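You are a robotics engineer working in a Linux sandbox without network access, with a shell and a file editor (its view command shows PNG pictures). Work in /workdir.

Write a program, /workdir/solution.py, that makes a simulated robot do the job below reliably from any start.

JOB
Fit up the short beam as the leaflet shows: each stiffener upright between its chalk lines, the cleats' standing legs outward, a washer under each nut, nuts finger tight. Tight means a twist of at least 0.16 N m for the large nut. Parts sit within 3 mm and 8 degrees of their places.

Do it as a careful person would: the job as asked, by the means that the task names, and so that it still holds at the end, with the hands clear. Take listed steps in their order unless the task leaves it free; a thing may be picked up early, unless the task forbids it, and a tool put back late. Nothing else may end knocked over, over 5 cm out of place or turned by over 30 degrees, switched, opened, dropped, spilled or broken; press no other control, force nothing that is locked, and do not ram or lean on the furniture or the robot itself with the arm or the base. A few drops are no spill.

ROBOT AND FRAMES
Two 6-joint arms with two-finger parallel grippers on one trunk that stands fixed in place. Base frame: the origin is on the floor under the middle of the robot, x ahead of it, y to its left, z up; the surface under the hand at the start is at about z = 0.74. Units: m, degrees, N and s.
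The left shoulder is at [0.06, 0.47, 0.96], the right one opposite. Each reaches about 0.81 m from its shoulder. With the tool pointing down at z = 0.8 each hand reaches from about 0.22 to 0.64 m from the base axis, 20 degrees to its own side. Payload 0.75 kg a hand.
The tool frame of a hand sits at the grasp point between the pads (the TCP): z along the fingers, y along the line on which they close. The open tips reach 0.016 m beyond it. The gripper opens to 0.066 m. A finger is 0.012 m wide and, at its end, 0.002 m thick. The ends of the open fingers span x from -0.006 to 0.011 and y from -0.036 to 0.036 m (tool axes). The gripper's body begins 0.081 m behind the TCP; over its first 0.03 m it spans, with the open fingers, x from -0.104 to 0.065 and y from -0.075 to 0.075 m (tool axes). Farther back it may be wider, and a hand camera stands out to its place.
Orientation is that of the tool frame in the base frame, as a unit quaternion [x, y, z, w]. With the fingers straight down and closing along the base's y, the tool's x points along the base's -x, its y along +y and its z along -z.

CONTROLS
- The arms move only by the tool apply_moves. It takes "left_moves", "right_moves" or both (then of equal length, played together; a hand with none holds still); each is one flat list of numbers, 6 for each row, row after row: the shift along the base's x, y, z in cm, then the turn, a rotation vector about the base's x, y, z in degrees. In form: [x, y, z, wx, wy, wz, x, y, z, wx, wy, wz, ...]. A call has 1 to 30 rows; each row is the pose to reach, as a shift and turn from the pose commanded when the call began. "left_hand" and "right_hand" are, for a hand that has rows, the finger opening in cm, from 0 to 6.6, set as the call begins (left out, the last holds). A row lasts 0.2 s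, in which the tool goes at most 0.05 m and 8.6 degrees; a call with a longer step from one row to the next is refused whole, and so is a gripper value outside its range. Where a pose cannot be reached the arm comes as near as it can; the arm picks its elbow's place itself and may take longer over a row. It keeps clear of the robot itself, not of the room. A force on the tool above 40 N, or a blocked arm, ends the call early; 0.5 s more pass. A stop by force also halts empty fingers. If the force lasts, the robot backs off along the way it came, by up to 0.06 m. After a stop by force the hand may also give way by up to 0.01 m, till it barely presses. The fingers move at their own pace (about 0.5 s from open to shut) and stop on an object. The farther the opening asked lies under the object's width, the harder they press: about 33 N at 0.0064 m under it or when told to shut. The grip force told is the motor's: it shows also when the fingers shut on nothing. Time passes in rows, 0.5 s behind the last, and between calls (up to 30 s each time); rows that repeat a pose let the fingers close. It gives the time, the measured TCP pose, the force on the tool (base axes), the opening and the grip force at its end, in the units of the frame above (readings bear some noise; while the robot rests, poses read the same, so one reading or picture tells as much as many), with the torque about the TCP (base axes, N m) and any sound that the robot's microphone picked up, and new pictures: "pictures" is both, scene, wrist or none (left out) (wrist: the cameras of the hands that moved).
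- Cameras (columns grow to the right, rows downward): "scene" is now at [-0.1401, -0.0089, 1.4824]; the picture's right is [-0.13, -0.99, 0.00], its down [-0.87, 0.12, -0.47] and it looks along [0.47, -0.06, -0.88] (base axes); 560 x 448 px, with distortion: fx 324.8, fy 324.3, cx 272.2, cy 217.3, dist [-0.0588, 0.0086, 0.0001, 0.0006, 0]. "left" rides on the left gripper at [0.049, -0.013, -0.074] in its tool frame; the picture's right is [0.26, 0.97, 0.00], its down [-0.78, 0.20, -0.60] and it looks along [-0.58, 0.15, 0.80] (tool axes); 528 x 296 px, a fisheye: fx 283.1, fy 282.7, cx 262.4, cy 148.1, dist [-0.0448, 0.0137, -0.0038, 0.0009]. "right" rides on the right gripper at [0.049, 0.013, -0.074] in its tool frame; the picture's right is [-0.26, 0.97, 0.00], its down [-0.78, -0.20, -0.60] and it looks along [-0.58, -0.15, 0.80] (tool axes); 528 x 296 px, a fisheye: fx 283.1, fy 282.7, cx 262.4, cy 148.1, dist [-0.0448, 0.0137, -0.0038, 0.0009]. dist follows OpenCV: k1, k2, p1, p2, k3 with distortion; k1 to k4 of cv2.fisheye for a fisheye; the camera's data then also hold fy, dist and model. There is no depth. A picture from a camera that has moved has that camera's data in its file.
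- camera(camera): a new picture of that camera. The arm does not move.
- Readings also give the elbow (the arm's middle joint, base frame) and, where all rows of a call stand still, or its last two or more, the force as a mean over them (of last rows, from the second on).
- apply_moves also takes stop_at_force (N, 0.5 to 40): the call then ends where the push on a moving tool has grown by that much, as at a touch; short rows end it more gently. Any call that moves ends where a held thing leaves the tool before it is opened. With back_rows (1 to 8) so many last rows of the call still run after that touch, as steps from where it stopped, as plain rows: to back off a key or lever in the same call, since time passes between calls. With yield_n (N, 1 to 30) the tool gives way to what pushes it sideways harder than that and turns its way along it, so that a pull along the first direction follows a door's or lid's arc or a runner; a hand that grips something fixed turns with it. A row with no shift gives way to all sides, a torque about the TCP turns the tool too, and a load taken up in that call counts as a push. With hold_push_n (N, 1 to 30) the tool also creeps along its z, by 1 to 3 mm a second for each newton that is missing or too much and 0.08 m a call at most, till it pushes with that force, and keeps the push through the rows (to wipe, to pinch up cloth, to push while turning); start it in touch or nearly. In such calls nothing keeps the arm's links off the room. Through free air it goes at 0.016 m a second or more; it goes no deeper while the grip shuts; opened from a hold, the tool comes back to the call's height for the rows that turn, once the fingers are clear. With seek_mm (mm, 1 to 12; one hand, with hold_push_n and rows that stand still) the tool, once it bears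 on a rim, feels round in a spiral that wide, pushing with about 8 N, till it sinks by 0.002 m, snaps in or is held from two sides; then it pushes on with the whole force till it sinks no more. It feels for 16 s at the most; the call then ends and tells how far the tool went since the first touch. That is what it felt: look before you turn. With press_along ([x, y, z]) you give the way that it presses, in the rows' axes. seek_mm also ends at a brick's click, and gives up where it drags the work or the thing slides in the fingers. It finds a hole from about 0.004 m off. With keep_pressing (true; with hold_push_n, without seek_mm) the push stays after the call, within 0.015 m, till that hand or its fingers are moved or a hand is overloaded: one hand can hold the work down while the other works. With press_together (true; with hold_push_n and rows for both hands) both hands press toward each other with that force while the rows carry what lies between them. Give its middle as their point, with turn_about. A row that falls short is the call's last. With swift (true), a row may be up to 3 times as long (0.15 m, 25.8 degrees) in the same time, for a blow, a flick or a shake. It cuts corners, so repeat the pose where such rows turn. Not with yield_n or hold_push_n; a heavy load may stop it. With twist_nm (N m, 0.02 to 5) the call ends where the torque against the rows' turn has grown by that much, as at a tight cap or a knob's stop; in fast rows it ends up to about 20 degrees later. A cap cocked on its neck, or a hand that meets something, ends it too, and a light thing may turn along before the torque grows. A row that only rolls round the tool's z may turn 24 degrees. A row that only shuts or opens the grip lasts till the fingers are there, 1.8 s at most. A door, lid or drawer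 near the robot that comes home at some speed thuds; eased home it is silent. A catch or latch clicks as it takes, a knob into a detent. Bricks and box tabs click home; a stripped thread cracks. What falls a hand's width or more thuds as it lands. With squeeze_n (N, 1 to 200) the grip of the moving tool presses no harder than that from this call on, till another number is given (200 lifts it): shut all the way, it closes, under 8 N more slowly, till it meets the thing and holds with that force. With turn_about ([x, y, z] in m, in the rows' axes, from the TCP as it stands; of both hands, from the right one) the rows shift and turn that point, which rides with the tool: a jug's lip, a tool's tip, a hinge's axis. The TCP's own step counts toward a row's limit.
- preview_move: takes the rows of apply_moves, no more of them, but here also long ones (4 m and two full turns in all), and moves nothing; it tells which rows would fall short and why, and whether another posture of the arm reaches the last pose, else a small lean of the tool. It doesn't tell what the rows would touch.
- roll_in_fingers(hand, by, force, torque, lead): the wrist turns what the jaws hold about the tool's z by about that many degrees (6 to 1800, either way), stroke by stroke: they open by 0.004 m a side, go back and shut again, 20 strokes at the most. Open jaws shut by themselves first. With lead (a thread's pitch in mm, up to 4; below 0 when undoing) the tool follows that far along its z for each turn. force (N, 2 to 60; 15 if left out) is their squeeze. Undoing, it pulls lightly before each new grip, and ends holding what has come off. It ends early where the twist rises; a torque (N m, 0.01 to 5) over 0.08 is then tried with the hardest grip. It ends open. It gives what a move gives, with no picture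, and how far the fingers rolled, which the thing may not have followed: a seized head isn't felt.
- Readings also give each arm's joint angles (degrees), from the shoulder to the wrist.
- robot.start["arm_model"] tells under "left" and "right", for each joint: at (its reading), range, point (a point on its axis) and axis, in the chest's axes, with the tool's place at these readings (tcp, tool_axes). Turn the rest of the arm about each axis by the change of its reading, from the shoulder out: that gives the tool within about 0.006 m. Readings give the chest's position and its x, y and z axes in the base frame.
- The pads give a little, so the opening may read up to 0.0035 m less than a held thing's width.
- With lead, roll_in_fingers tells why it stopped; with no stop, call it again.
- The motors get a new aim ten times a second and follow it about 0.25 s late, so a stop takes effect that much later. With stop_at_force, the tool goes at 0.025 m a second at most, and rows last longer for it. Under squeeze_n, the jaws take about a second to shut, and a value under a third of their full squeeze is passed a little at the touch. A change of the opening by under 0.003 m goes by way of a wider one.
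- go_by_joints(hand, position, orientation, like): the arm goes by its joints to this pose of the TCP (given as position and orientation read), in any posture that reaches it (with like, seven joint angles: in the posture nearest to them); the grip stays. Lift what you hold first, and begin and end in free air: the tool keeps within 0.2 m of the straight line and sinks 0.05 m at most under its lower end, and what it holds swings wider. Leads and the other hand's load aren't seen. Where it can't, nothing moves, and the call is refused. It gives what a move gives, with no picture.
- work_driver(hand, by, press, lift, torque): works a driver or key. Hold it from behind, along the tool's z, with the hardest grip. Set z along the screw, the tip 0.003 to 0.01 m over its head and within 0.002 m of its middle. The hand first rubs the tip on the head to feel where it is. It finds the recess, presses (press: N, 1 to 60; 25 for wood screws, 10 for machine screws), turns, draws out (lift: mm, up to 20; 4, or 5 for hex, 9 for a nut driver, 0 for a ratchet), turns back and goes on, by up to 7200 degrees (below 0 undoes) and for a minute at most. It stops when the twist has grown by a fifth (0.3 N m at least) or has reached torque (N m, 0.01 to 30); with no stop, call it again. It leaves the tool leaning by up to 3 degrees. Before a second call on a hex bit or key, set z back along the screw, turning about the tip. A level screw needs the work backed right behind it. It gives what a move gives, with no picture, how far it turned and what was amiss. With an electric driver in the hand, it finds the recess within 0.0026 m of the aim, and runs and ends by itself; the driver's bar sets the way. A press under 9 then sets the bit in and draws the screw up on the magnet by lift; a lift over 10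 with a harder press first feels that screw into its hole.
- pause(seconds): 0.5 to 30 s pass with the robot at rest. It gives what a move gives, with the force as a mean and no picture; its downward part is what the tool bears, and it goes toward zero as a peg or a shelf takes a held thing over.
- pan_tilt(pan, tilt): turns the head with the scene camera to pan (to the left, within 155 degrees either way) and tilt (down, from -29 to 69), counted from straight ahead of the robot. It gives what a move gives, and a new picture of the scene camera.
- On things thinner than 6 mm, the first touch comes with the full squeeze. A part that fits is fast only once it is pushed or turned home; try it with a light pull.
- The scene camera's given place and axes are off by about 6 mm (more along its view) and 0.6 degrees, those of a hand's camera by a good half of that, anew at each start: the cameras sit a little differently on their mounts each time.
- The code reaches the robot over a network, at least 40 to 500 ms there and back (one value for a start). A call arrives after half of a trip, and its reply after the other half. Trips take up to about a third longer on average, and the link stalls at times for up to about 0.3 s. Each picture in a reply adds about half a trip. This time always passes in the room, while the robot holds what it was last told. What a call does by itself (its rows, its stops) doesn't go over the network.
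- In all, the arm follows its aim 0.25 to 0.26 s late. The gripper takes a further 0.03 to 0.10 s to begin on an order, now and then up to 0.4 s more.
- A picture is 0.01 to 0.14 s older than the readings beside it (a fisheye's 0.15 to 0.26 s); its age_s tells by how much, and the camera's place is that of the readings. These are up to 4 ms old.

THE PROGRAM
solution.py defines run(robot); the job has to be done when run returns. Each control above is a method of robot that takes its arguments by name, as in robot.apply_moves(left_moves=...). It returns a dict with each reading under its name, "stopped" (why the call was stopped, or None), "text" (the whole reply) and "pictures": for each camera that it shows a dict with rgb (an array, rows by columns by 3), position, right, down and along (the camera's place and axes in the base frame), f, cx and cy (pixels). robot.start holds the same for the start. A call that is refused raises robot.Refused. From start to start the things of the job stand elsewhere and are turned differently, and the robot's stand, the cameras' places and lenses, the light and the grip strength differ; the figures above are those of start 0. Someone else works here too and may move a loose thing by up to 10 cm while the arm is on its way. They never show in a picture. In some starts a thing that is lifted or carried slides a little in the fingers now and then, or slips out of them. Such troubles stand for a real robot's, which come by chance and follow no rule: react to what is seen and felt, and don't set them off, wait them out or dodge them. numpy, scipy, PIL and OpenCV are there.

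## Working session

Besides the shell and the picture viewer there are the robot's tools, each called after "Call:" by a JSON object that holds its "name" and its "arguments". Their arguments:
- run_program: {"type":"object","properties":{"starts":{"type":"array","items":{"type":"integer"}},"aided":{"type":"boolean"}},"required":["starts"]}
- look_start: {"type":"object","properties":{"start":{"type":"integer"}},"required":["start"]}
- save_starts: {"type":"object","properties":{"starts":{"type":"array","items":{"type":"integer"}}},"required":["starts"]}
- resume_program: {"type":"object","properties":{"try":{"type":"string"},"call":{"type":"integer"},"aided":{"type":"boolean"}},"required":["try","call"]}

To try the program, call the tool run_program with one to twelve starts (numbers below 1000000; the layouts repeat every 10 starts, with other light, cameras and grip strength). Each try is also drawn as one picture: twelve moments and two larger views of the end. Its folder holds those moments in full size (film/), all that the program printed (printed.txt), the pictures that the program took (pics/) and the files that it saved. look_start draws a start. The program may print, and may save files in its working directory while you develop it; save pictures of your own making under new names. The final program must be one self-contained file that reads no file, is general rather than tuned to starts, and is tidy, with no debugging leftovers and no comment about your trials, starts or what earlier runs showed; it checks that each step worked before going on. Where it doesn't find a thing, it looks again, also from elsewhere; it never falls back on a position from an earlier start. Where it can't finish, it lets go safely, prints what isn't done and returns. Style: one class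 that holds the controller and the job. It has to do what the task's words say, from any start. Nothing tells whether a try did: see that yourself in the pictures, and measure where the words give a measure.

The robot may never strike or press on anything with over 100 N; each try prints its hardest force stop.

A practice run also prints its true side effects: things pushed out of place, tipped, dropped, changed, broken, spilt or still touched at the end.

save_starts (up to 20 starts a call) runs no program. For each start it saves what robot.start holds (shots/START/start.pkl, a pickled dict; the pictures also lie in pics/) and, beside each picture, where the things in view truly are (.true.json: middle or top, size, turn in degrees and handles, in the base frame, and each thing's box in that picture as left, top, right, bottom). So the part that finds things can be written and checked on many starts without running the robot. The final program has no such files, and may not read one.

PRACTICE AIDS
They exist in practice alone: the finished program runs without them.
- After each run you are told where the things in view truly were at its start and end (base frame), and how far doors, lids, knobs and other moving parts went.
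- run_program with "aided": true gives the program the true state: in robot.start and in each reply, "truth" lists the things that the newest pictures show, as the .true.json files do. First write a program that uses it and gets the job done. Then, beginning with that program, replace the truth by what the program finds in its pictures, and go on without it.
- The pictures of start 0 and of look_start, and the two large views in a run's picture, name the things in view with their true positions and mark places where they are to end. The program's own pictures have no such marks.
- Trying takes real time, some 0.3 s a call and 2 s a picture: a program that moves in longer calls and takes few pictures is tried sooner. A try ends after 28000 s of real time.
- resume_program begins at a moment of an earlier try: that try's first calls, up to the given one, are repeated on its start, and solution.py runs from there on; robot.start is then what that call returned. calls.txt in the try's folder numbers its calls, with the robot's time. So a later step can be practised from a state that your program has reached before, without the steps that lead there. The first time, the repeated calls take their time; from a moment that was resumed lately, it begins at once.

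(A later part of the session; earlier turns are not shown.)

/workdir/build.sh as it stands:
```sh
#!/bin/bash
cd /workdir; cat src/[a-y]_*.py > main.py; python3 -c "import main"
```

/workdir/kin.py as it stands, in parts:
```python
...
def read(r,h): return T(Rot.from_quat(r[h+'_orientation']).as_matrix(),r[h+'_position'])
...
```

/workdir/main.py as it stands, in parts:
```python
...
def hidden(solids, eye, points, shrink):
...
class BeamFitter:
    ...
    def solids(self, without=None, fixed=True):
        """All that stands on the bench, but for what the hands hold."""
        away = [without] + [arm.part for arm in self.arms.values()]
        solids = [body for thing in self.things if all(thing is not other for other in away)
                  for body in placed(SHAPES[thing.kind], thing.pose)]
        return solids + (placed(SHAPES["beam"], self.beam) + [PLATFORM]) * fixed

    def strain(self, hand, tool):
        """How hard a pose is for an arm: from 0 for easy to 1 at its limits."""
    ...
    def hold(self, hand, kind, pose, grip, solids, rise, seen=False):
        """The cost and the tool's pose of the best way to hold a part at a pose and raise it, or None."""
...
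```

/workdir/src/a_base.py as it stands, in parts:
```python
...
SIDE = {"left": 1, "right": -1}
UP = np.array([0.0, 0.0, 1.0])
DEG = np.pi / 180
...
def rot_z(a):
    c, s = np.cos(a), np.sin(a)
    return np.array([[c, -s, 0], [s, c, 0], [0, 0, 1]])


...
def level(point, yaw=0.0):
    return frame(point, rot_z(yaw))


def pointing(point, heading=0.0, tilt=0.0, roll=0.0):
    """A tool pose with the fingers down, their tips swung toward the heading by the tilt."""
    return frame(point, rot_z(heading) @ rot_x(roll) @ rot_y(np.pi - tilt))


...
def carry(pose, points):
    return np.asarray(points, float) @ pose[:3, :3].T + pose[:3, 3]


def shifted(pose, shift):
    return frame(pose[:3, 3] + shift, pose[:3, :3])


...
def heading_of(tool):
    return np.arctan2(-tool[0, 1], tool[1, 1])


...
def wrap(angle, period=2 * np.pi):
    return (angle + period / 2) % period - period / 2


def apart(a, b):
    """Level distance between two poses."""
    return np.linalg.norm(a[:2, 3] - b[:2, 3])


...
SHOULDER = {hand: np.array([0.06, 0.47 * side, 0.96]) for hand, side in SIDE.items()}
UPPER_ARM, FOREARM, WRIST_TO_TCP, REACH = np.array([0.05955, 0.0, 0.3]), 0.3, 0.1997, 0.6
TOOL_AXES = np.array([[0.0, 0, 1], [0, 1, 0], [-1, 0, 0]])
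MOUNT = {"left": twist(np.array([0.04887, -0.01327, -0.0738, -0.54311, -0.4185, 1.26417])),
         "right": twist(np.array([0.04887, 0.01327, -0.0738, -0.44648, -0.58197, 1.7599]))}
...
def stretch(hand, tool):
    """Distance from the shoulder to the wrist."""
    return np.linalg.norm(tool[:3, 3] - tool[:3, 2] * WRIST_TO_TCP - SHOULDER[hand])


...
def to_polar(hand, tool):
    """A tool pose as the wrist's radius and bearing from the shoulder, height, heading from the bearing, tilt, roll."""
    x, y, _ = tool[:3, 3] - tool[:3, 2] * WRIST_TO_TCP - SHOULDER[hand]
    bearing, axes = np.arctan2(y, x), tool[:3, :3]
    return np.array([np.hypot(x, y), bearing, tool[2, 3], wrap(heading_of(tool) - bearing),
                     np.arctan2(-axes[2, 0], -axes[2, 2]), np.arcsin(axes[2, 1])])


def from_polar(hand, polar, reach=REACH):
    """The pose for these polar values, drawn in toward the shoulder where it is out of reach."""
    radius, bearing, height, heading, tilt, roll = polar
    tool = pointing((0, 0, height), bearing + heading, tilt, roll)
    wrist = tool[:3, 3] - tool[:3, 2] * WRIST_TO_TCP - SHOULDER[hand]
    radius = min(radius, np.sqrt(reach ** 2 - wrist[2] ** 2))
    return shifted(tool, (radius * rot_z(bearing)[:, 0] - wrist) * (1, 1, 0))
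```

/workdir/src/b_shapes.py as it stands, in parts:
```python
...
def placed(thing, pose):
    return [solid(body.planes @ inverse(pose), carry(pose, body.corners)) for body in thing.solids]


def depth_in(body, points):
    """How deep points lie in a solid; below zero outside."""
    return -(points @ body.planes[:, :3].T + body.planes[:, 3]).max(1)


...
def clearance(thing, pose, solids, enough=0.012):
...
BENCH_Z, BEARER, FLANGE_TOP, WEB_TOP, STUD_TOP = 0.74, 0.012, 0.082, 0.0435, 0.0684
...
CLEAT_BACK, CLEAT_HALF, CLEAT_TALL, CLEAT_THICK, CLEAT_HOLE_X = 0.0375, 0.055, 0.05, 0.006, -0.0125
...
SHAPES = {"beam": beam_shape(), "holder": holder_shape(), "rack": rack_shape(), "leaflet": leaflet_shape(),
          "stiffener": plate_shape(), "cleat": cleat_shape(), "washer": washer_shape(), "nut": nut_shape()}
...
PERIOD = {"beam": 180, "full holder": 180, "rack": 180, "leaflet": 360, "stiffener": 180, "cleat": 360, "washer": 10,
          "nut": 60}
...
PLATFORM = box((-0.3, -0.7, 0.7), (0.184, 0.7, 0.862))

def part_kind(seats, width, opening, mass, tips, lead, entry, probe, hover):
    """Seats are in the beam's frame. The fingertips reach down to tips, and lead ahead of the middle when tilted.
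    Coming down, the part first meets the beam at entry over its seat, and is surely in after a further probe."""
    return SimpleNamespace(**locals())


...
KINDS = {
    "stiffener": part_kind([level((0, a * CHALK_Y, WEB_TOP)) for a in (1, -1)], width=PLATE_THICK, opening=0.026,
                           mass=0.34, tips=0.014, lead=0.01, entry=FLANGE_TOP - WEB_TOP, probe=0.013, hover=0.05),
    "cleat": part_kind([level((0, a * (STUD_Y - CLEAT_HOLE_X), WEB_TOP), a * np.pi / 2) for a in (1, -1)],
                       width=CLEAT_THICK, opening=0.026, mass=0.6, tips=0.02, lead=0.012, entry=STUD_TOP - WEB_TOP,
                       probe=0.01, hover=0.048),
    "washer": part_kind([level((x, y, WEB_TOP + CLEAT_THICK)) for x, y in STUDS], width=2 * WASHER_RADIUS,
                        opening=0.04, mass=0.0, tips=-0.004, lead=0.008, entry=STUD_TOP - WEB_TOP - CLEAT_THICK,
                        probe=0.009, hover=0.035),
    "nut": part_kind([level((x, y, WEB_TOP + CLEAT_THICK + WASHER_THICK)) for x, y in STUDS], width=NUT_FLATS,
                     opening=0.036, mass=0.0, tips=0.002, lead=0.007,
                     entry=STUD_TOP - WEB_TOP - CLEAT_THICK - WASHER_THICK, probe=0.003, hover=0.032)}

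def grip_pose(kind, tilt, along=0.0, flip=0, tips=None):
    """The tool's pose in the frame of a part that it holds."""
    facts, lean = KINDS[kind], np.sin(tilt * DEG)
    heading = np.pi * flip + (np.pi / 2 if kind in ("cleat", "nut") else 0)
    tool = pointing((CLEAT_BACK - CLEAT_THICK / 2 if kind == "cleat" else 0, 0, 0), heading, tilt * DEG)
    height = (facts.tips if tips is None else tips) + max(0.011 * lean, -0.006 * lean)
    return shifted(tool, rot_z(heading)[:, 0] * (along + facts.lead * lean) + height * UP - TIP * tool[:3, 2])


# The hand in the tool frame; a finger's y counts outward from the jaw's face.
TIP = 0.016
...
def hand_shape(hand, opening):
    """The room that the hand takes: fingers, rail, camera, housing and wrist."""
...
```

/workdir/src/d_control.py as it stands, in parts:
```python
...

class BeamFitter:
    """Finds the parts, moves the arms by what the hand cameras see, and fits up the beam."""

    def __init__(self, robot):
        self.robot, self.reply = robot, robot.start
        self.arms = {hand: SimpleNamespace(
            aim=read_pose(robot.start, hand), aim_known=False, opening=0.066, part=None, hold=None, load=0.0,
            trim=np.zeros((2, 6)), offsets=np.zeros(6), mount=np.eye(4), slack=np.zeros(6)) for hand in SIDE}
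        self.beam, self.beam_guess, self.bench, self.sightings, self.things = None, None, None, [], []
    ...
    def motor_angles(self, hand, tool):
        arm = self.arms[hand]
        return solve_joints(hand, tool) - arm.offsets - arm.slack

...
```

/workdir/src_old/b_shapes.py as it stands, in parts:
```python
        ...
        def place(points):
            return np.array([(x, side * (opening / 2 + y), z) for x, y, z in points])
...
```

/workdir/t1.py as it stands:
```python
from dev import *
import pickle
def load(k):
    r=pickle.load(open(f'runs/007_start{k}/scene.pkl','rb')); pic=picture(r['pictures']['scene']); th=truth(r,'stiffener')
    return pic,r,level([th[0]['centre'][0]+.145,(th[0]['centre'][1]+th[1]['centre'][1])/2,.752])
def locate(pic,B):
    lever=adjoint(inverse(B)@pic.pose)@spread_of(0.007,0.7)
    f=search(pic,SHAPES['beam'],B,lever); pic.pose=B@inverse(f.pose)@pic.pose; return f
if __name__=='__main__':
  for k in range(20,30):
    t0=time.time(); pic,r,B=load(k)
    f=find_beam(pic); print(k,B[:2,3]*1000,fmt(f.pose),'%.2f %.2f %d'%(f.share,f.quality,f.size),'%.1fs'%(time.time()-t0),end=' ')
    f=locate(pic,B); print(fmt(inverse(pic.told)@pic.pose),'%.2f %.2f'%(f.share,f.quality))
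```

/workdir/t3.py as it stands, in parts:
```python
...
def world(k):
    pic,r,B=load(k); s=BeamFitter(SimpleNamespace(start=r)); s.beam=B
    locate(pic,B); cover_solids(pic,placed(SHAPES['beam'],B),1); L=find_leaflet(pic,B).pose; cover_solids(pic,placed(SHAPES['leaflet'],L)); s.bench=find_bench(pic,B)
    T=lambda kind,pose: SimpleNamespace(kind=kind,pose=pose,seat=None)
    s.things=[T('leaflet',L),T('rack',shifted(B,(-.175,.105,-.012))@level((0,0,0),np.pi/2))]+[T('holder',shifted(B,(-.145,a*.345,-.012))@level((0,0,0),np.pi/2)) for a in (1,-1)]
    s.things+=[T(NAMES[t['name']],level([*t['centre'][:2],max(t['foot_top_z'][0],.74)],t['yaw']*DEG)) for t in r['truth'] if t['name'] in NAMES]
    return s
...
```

```bash
cd /workdir && cat > t4.py <<'E'
from t3 import *
for k in (26,27):
    s=world(k)
    for kk in ('stiffener','cleat','washer'):
        for p,x in zip([t for t in s.things if t.kind==kk],KINDS[kk].seats): p.pose=s.beam@x
    seat=s.beam@KINDS['nut'].seats[0]; solids=s.solids()
    for tips,op,along in ((.002,.032,0),(.005,.032,0),(.005,.032,-.003),(.011,.032,0)):
        out=''
        for tilt in (25,30,35,40,43,46,50):
            g=grip_pose('nut',tilt,along,0,tips); R=[];C=[]
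            for h in range(-90,60):
                tool=level(seat[:3,3],h*DEG-heading_of(g))@g
                if s.strain('left',tool)<1:
                    R.append(h)
                    if clearance(hand_shape('left',op),tool,solids)>0.0005: C.append(h)
            out+=f" | {tilt}: reach<={R[-1] if R else None} ok {C[0] if C else ''}..{C[-1] if C else ''}"
        print(k,tips,along,out)
E
python3 t4.py
```

```text
26 0.002 0  | 25: reach<=None ok .. | 30: reach<=-31 ok .. | 35: reach<=-9 ok .. | 40: reach<=-1 ok .. | 43: reach<=2 ok 1..2 | 46: reach<=4 ok 1..4 | 50: reach<=6 ok ..
26 0.005 0  | 25: reach<=None ok .. | 30: reach<=-32 ok .. | 35: reach<=-9 ok .. | 40: reach<=-1 ok .. | 43: reach<=2 ok 1..2 | 46: reach<=4 ok 1..4 | 50: reach<=6 ok ..
26 0.005 -0.003  | 25: reach<=None ok .. | 30: reach<=-24 ok .. | 35: reach<=-7 ok .. | 40: reach<=0 ok 0..0 | 43: reach<=3 ok 1..3 | 46: reach<=5 ok 1..5 | 50: reach<=7 ok ..
26 0.011 0  | 25: reach<=None ok .. | 30: reach<=None ok .. | 35: reach<=-10 ok -13..-10 | 40: reach<=-1 ok -7..-1 | 43: reach<=2 ok -3..2 | 46: reach<=5 ok 0..5 | 50: reach<=7 ok 1..7
27 0.002 0  | 25: reach<=-5 ok -8..-5 | 30: reach<=7 ok -8..7 | 35: reach<=14 ok -3..14 | 40: reach<=18 ok 1..18 | 43: reach<=19 ok 1..19 | 46: reach<=20 ok 1..20 | 50: reach<=21 ok ..
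27 0.005 0  | 25: reach<=-5 ok -15..-5 | 30: reach<=7 ok -8..7 | 35: reach<=14 ok -3..14 | 40: reach<=18 ok 0..18 | 43: reach<=19 ok 1..19 | 46: reach<=20 ok 1..20 | 50: reach<=21 ok ..
27 0.005 -0.003  | 25: reach<=-2 ok -13..-2 | 30: reach<=8 ok -7..8 | 35: reach<=14 ok -3..14 | 40: reach<=18 ok 0..18 | 43: reach<=20 ok 1..20 | 46: reach<=21 ok 1..21 | 50: reach<=22 ok ..
27 0.011 0  | 25: reach<=-6 ok -26..-6 | 30: reach<=7 ok -73..7 | 35: reach<=13 ok -13..13 | 40: reach<=18 ok -7..18 | 43: reach<=19 ok -3..19 | 46: reach<=21 ok 0..21 | 50: reach<=22 ok 1..22
```

```bash
cd /workdir && python3 - <<'E'
s=open('src/b_shapes.py').read()
a=s.index('def grip_pose'); b=s.index('# The hand in the tool frame')
s=s[:a]+'''def grip_pose(kind, tilt, tips, along=0.0, turn=0):
    """The tool's pose in the frame of a part that it holds."""
    lean, heading = np.sin(tilt * DEG), (turn + 90 * (kind in ("cleat", "nut"))) * DEG
    middle = np.array([CLEAT_BACK - CLEAT_THICK / 2 if kind == "cleat" else 0, 0, tips + max(0.011 * lean, -0.006 * lean)])
    middle += along * rot_z(heading - wrap(turn * DEG, np.pi) * (kind == "cleat"))[:, 0]
    tool = pointing(middle, heading, tilt * DEG)
    return shifted(tool, rot_z(heading)[:, 0] * KINDS[kind].lead * lean - TIP * tool[:3, 2])


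def grips_for(kind, on_bench=False, dragging=False):
    """The grips worth trying on a kind of part. One that only drags it may be off centre and askew."""
    facts, tilts = KINDS[kind], (0, 10, -10, 20, -20, 25, 30, 33, 36, 40, 43, 46, 50)
    offsets, turns = {"stiffener": ((0, -0.01, -0.02), (0,)), "cleat": ((0, -0.008), (0, 180))}.get(kind, ((0,), (0,)))
    if kind == "washer" and on_bench:
        tilts = tilts[:4]
    elif dragging:
        tilts = (0, -15, 15, 25, 35, 45)
        offsets, turns = {"stiffener": ((0, -0.03, 0.03), (0,)), "nut": ((0, -0.003), (0, 15, 30, 45)),
                          "cleat": ((0, -0.025, 0.025, -0.042, 0.042), (0, 180, 25, -25, 155, 205))}[kind]
    grips = []
    for hand, tilt, along, turn in product(SIDE, tilts, offsets, turns):
        tips = 0.0005 if kind == "washer" and on_bench else facts.tips + 0.006 * (kind == "stiffener" and tilt > 42)
        cost = (tilt / 40) ** 2 + abs(along) * (15 if dragging else 60) + (turn % 180 > 0)
        grips.append(SimpleNamespace(hand=hand, cost=cost, pose=grip_pose(kind, tilt, tips, along, turn),
                                     opening=facts.opening + 0.012 * (kind == "cleat" and turn % 180 > 0)))
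    return grips


'''+s[b:]
s=s.replace("def part_kind(seats, width, opening, mass,","def part_kind(seats, width, opening, release, mass,")
s=s.replace("opening=0.026,\n                           mass=0.34","opening=0.026,\n                           release=0.02, mass=0.34").replace("opening=0.026, mass=0.6","opening=0.026, release=0.02, mass=0.6").replace("opening=0.04, mass=0.0","opening=0.04, release=0.034, mass=0.0").replace("opening=0.036, mass=0.0","opening=0.036, release=0.032, mass=0.0")
open('src/b_shapes.py','w').write(s)
s=open('src/a_base.py').read()
s=s.replace("0.3, 0.1997, 0.6\n","0.3, 0.1997, 0.602\n").replace("reach=REACH):","reach=0.598):")
open('src/a_base.py','w').write(s)
E
cat > src/f_plan.py <<'E'

    # ------------------------------------------------------------ planning
    # A way is a grip with the tool's pose at one place, and a cost.

    def solids(self, without=None, fixed=True):
        """All that stands on the bench, but for what the hands hold."""
        away = [without] + [arm.part for arm in self.arms.values()]
        solids = [body for thing in self.things if all(thing is not other for other in away)
                  for body in placed(SHAPES[thing.kind], thing.pose)]
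        return solids + (placed(SHAPES["beam"], self.beam) + [PLATFORM]) * fixed

    def strain(self, hand, tool, rise=0.0):
        """How hard a pose, and one that much higher, is for an arm: from 0 for easy to 1 at its limits."""
        span = stretch(hand, tool)
        if not 0.2 < span < REACH:
            return np.inf
        q = self.motor_angles(hand, tool) / DEG
        return max((span - 0.54) / (REACH - 0.54), (-q[2] - 50) / 16, (q[1] - 55) / 14.3, (abs(q[3]) - 60) / 40,
                   (30 - q[4]) / 18, (q[4] - 100) / 20, (abs(q[5]) - 130) / 33,
                   self.strain(hand, shifted(tool, rise * UP)) if rise else 0)

    @staticmethod
    def room(hand, opening, tool, solids):
        """How freely the hand stands at a pose; that its fingertips come close to a floor does not count."""
        return clearance(hand_shape(hand, opening), shifted(tool, 0.002 * UP), solids)

    def way_at(self, kind, pose, grip, solids, rise, blockers=()):
        """The best way to hold a part at a pose by a grip and raise it, with a view past the blockers."""
        tools = [pose @ level((0, 0, 0), turn * DEG) @ grip.pose for turn in range(0, 360, max(PERIOD[kind], 20))]
        reached = [(strain ** 2 + 0.3 * (to_polar(grip.hand, tool)[3] / np.pi) ** 2, tool) for tool in tools
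                   if (strain := self.strain(grip.hand, tool, rise)) < 1]
        ways = []
        for cost, tool in sorted(reached, key=lambda option: option[0]):
            if ways and cost > cheapest(ways).cost:
                break
            room = self.room(grip.hand, grip.opening, tool, solids)
            if room > 0.002:
                eye = carry(tool, MOUNT[grip.hand][:3, 3] - 0.04 * UP)
                unseen = hidden(blockers, eye, carry(pose, SHAPES[kind].points[::5]), 0).mean()
                ways.append(SimpleNamespace(grip=grip, tool=tool, cost=cost + 2 * unseen + max(2 - room / 0.0025, 0)))
        return cheapest(ways)

    def sweep(self, grip, point, opening, solids, rise, margin=0.002):
        """The widest range of turns (low, high) through which a hand can take a round part at a point, or None."""
        middle = np.arctan2(*(point - SHOULDER[grip.hand])[1::-1]) - heading_of(grip.pose)

        def works(turn):
            tool = level(point, middle + turn * DEG) @ grip.pose
            return self.strain(grip.hand, tool, rise) < 1 and self.room(grip.hand, opening, tool, solids) > margin

        for step in (12, 2):
            turns = np.arange(-180, 180, step)
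            starts, ends = np.flatnonzero(np.diff(np.r_[0, list(map(works, turns)), 0])).reshape(-1, 2).T
            if len(starts):
                low, high = turns[starts[np.argmax(ends - starts)]], turns[ends[np.argmax(ends - starts)] - 1]
                while works(low - 1):
                    low -= 1
                while works(high + 1):
                    high += 1
                return middle + low * DEG, middle + high * DEG
        return None

    def way_to_seat(self, kind, seat, grip, solids):
        """A washer is let go over its seat, higher where room is short; a nut is set on the top of its stud."""
        facts = KINDS[kind]
        if kind in ("stiffener", "cleat"):
            return self.way_at(kind, seat, grip, solids, facts.hover)
        for rise in (0.005, 0.009, 0.013, 0.016) if kind == "washer" else (facts.entry - facts.probe,):
            point = seat[:3, 3] + rise * UP
            turns = self.sweep(grip, point, facts.release, solids, facts.hover - rise)
            if turns and turns[1] - turns[0] > 3 * DEG:
                low, high = turns
                turn = (low + high) / 2 if kind == "washer" else high - min(10 * DEG, (high - low) / 4)
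                return SimpleNamespace(grip=grip, tool=level(point, turn) @ grip.pose,
                                       cost=0.4 / (high - low) + 50 * rise * (kind == "washer"))
        return None

    def ways_to_take(self, part, pose, grips, rise=0.02):
        others = self.solids(part)
        solids = others + placed(SHAPES[part.kind], pose)
        ways = list(filter(None, (self.way_at(part.kind, pose, grip, solids, rise, others) for grip in grips)))
        for way in ways:
            way.cost += way.grip.cost
        return sorted(ways, key=lambda way: way.cost)

    def on_bench(self, pose):
        return pose[2, 3] < self.beam[2, 3] - BEARER + 0.002

    def can_lift(self, part, pose):
        """Whether the beam leaves the way up free."""
        solids = placed(SHAPES["beam"], self.beam)
        return not self.on_bench(pose) or all(clearance(SHAPES[part.kind], shifted(pose, rise * UP), solids) > 0.0025
                                              for rise in (0.006, 0.02, 0.05))

    def well_on_bench(self, part, pose):
        return depth_in(self.bench, carry(pose, SHAPES[part.kind].points[::3]) + 0.05 * UP).min() > 0.018

    def free_spots(self, part):
        """Poses on the bench where the part would lie clear of all else."""
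        turns = {"stiffener": 6, "cleat": 12, "nut": 2, "washer": 1}[part.kind]
        step, solids = 0.025 if part.kind == "stiffener" else 0.04, self.solids(part)
        poses = (level((x, y, self.beam[2, 3] - BEARER), turn * PERIOD[part.kind] / turns * DEG) for x, y, turn in
                 product(np.arange(0.27, self.beam[0, 3] + 0.06, step), np.arange(-0.5, 0.51, 0.05), range(turns)))
        return [pose for pose in poses
                if self.well_on_bench(part, pose) and clearance(SHAPES[part.kind], pose, solids, 0.02) > 0.016]

    def drag_spots(self, part):
        """Poses to which the part can slide straight over the bench."""
        thing, solids, spots = SHAPES[part.kind], self.solids(part), []
        now = min(clearance(thing, part.pose, solids), 0.002) - 0.0005
        for angle in np.arange(12) * np.pi / 6:
            for centimetres in range(1, 13):
                pose = shifted(part.pose, centimetres / 100 * rot_z(angle)[:, 0])
                room = clearance(thing, pose, solids)
                if room < now:
                    break
                if centimetres % 3 == 0 and room > 0.01 and self.can_lift(part, pose) and self.well_on_bench(part, pose):
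                    spots.append(pose)
        return spots

    def detour(self, part, takes, onward, dragging):
        """The best leg to a place on the bench where one of the onward ways (if any are given) can take the part."""
        takes, onward = ([way for hand in SIDE for way in [way for way in ways if way.grip.hand == hand][:5]]
                         for ways in (takes, sorted(onward, key=lambda way: way.cost + way.grip.cost)))

        def leg_to(spot, solids):
            there = solids and solids + placed(SHAPES[part.kind], spot)
            rest = min((way.cost + way.grip.cost + take.cost for way in onward
                        if (take := self.way_at(part.kind, spot, way.grip, there, 0.02))), default=None) if onward else 0
            legs = []
            for take in takes if rest is not None else ():
                hand, slid = take.grip.hand, shifted(take.tool, spot[:3, 3] - part.pose[:3, 3])
                if not dragging:
                    put = self.way_at(part.kind, spot, take.grip, solids, 0.02)
                elif self.strain(hand, slid) < 1 and self.room(hand, take.grip.opening, slid, solids) > 0.002:
                    put = SimpleNamespace(tool=slid, cost=self.strain(hand, slid) ** 2)
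                else:
                    put = None
                if put:
                    legs.append(SimpleNamespace(take=take, put=put.tool, manner="drag" if dragging else "relay",
                                                cost=1.5 + take.cost + put.cost + rest + apart(spot, part.pose)))
            return cheapest(legs)

        spots = self.drag_spots(part) if dragging else self.free_spots(part)
        ranked = sorted((leg.cost, index) for index, spot in enumerate(spots) if (leg := leg_to(spot, [])))
        solids, legs = self.solids(part), []
        for cost, index in ranked:
            if legs and cost > cheapest(legs).cost - 0.3:
                break
            legs += filter(None, [leg_to(spots[index], solids)])
        return cheapest(legs)

    def plan(self, part, seat):
        """The next leg of a part's way: straight to its seat, else carried or dragged to a better place."""
        kind, solids, on_bench = part.kind, self.solids(part), self.on_bench(part.pose)
        grips = grips_for(kind, on_bench)
        rise = KINDS[kind].hover if part.pose[2, 3] > self.beam[2, 3] + 0.02 else 0.02
        takes = self.ways_to_take(part, part.pose, grips, rise) if self.can_lift(part, part.pose) else []
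        legs = []
        for take in takes:
            if legs and take.cost > cheapest(legs).cost:
                break
            if put := self.way_to_seat(kind, seat, take.grip, solids):
                legs.append(SimpleNamespace(take=take, put=put.tool, manner="seat", cost=take.cost + put.cost))
        if legs and cheapest(legs).cost < 3:
            return cheapest(legs)
        onward = list(filter(None, (self.way_to_seat(kind, seat, grip, solids) for grip in grips_for(kind, True))))
        if takes and onward:
            legs += filter(None, [self.detour(part, takes, onward, False)])
        if not legs and onward and on_bench:
            takes = self.ways_to_take(part, part.pose, grips_for(kind, True, True), 0.0)
            return self.detour(part, takes, onward, True) or self.detour(part, takes, [], True)
        return cheapest(legs)
E
python3 - <<'E'
s=open('/workdir/src/d_control.py').read()
s=s.replace('''class BeamFitter:''','''def cheapest(options):
    return min(options, key=lambda option: option.cost, default=None)


class BeamFitter:''')
open('/workdir/src/d_control.py','w').write(s)
s=open('/workdir/t3.py').read()
s=s.replace("pl.take","pl.take.tool").replace("pl.hand","pl.take.grip.hand").replace("pl.way","pl.manner")
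open('/workdir/t3.py','w').write(s)
E
./build.sh; (python3 t3.py 20 21 22 23 24 29 > a.txt 2>&1 & python3 t3.py 25 26 27 28 > b.txt 2>&1; wait); cat a.txt b.txt
```

```text
L 0
   sti sL c1.5 t25 h-90>-0 | sR c0.9 t0 h90>-0 
   cle sL c0.3 t0 h-38>180 | dR c1.8 t0 h115>115 @[ 492 -328] sR c0.1 t0 h115>-0 
   was sL c0.4 t-10 h-50>-90 | sL c0.4 t0 h-70>51 | sR c0.4 t0 h70>-53 | sR c0.4 t0 h70>-55 
   nut dR c3.1 t15 h1>1 (2s) @[320  12] sL c0.1 t10 h-29>109 | sL c0.5 t20 h-105>104 | dR c2.1 t25 h91>91 @[ 359 -286] sR c0.1 t0 h91>-175 | sR c0.5 t10 h167>-173 
L 1
   sti sL c1.4 t20 h-90>-0 | sR c1.4 t20 h90>-0 
   cle sL c0.0 t0 h-61>-0 | sR c0.2 t0 h159>-0 
   was sL c0.4 t0 h-30>54 | sL c0.4 t0 h-70>53 | sR c0.7 t10 h70>-55 | sR c0.5 t10 h70>-53 
   nut sL c0.4 t20 h-12>112 | sR c0.4 t20 h108>139 | rR c1.9 t10 h43>120 @[270   0] sL c0.1 t0 h-60>117 | sR c0.1 t0 h-0>-170 
L 2
   sti sL c1.4 t20 h-90>-0 | sR c1.4 t20 h90>-0 
   cle sL c0.1 t0 h-123>-0 | sR c0.4 t-10 h50>180 
   was sL c0.4 t0 h-30>54 | sL c0.4 t0 h-70>53 | sR c0.7 t10 h70>-55 | sR c0.5 t10 h70>-53 
   nut sL c0.5 t20 h-5>69 | sL c0.2 t10 h-55>113 | sR c0.2 t10 h1>175 | sR c0.1 t0 h59>-170 
L 3
   sti sL c1.5 t25 h-90>-0 | sR c0.9 t0 h90>-0 
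   cle sL c0.1 t0 h-104>-0 | sR c0.0 t0 h14>-0 
   was sL c0.4 t-10 h-50>-90 | sL c0.4 t0 h-70>51 | sR c0.4 t0 h70>-53 | sR c0.4 t0 h70>-55 
   nut sL c0.4 t20 h-49>70 | sL c0.8 t25 h-95>101 | dR c2.0 t0 h33>33 @[ 337 -285] sR c0.1 t0 h33>-175 | sR c0.1 t0 h56>-171 
L 4
   sti sL c1.9 t33 h-90>-0 | sR c1.9 t33 h90>-0 
   cle dL c3.7 t15 h22>22 @[517 306] sL c0.2 t10 h-133>-0 | sR c0.7 t0 h35>180 
   was sL c0.4 t0 h-30>54 | sL c0.7 t-10 h-50>-167 | sR c1.2 t-20 h-90>140 | sR c0.7 t10 h50>-15 
   nut sL c1.0 t25 h16>38 | sL c0.3 t20 h-46>74 | sR c0.5 t20 h22>144 | sR c0.2 t10 h-1>94 
L 9
   sti sL c1.1 t10 h-90>-0 | sR c2.0 t30 h90>-0 
   cle sL c0.1 t10 h7>-0 | dR c1.8 t0 h95>95 @[ 429 -240] sR c0.1 t0 h95>-0 
   was sL c0.4 t0 h-30>57 | sL c0.4 t0 h-30>55 | sR c1.6 t-20 h-90>139 (3s) | sR c0.9 t10 h70>-21 
   nut sL c0.1 t0 h19>118 | sL c0.1 t10 h-19>121 | sR c0.1 t0 h36>-169 | sR c0.1 t0 h52>-166 
L 5
   sti sL c1.5 t25 h-90>-0 | sR c0.9 t0 h90>-0 
   cle sL c0.2 t0 h104>-0 | sR c0.1 t0 h109>-0 
   was sL c0.4 t-10 h-50>-90 | sL c0.4 t0 h-70>51 | sR c0.4 t0 h70>-53 | sR c0.4 t0 h70>-55 
   nut sL c0.2 t10 h-15>109 | sR c0.9 t20 h12>-178 | sR c1.1 t25 h174>76 | sR c0.9 t20 h-177>-175 
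L 6
   sti rL c4.0 t0 h-90>-90 @[370 100] sR c1.5 t40 h90>-0 | sR c1.4 t25 h90>-0 
   cle rL c3.5 t30 h-11>-120 @[550 200] sL c1.1 t33 h60>-0 | sR c0.1 t10 h17>-0 
   was sL c10.1 t50 h-110>5 | sL c2.7 t40 h-10>3 (3s) | sR c0.5 t10 h50>-62 | sR c0.7 t10 h50>-20 
   nut sL c3.6 t36 h-42>-10 (2s) | sR c1.8 t43 h117>61 | sR c0.1 t0 h31>175 | sR c0.2 t10 h45>83 
L 7
   sti sL c4.6 t50 h-90>-0 | sR c1.9 t33 h90>-0 
   cle dL c4.8 t35 h-40>-40 @[602 359] sL c0.6 t25 h-65>-0 | rR c2.4 t25 h22>90 (2s) @[ 630 -400] sR c0.3 t10 h-90>-0 
   was sL c1.2 t20 h-10>9 | sL c2.9 t40 h10>11 | sR c0.9 t10 h50>-41 | sR c1.0 t20 h50>-17 
   nut sL c1.1 t25 h6>19 | sR c0.1 t0 h48>-180 | dR c4.0 t15 h-1>-1 @[383 -78] sL c0.8 t25 h-46>-16 | sR c0.4 t10 h74>49 
L 8
   sti sL c2.6 t40 h-90>-0 | sR c2.6 t40 h90>-0 
   cle sL c0.7 t20 h92>-0 | sR c0.3 t20 h-10>-0 
   was sL c1.7 t30 h10>13 | sL c0.7 t-10 h-50>-163 | sR c1.7 t25 h50>-8 (2s) | sR c1.6 t30 h30>-13 
   nut rR c2.1 t10 h38>60 @[390 -50] sL c0.4 t20 h-60>41 | rR c3.6 t25 h19>30 @[470   0] sL c0.6 t20 h-30>1 | sR c0.2 t10 h7>102 | sR c0.6 t20 h74>61 
```

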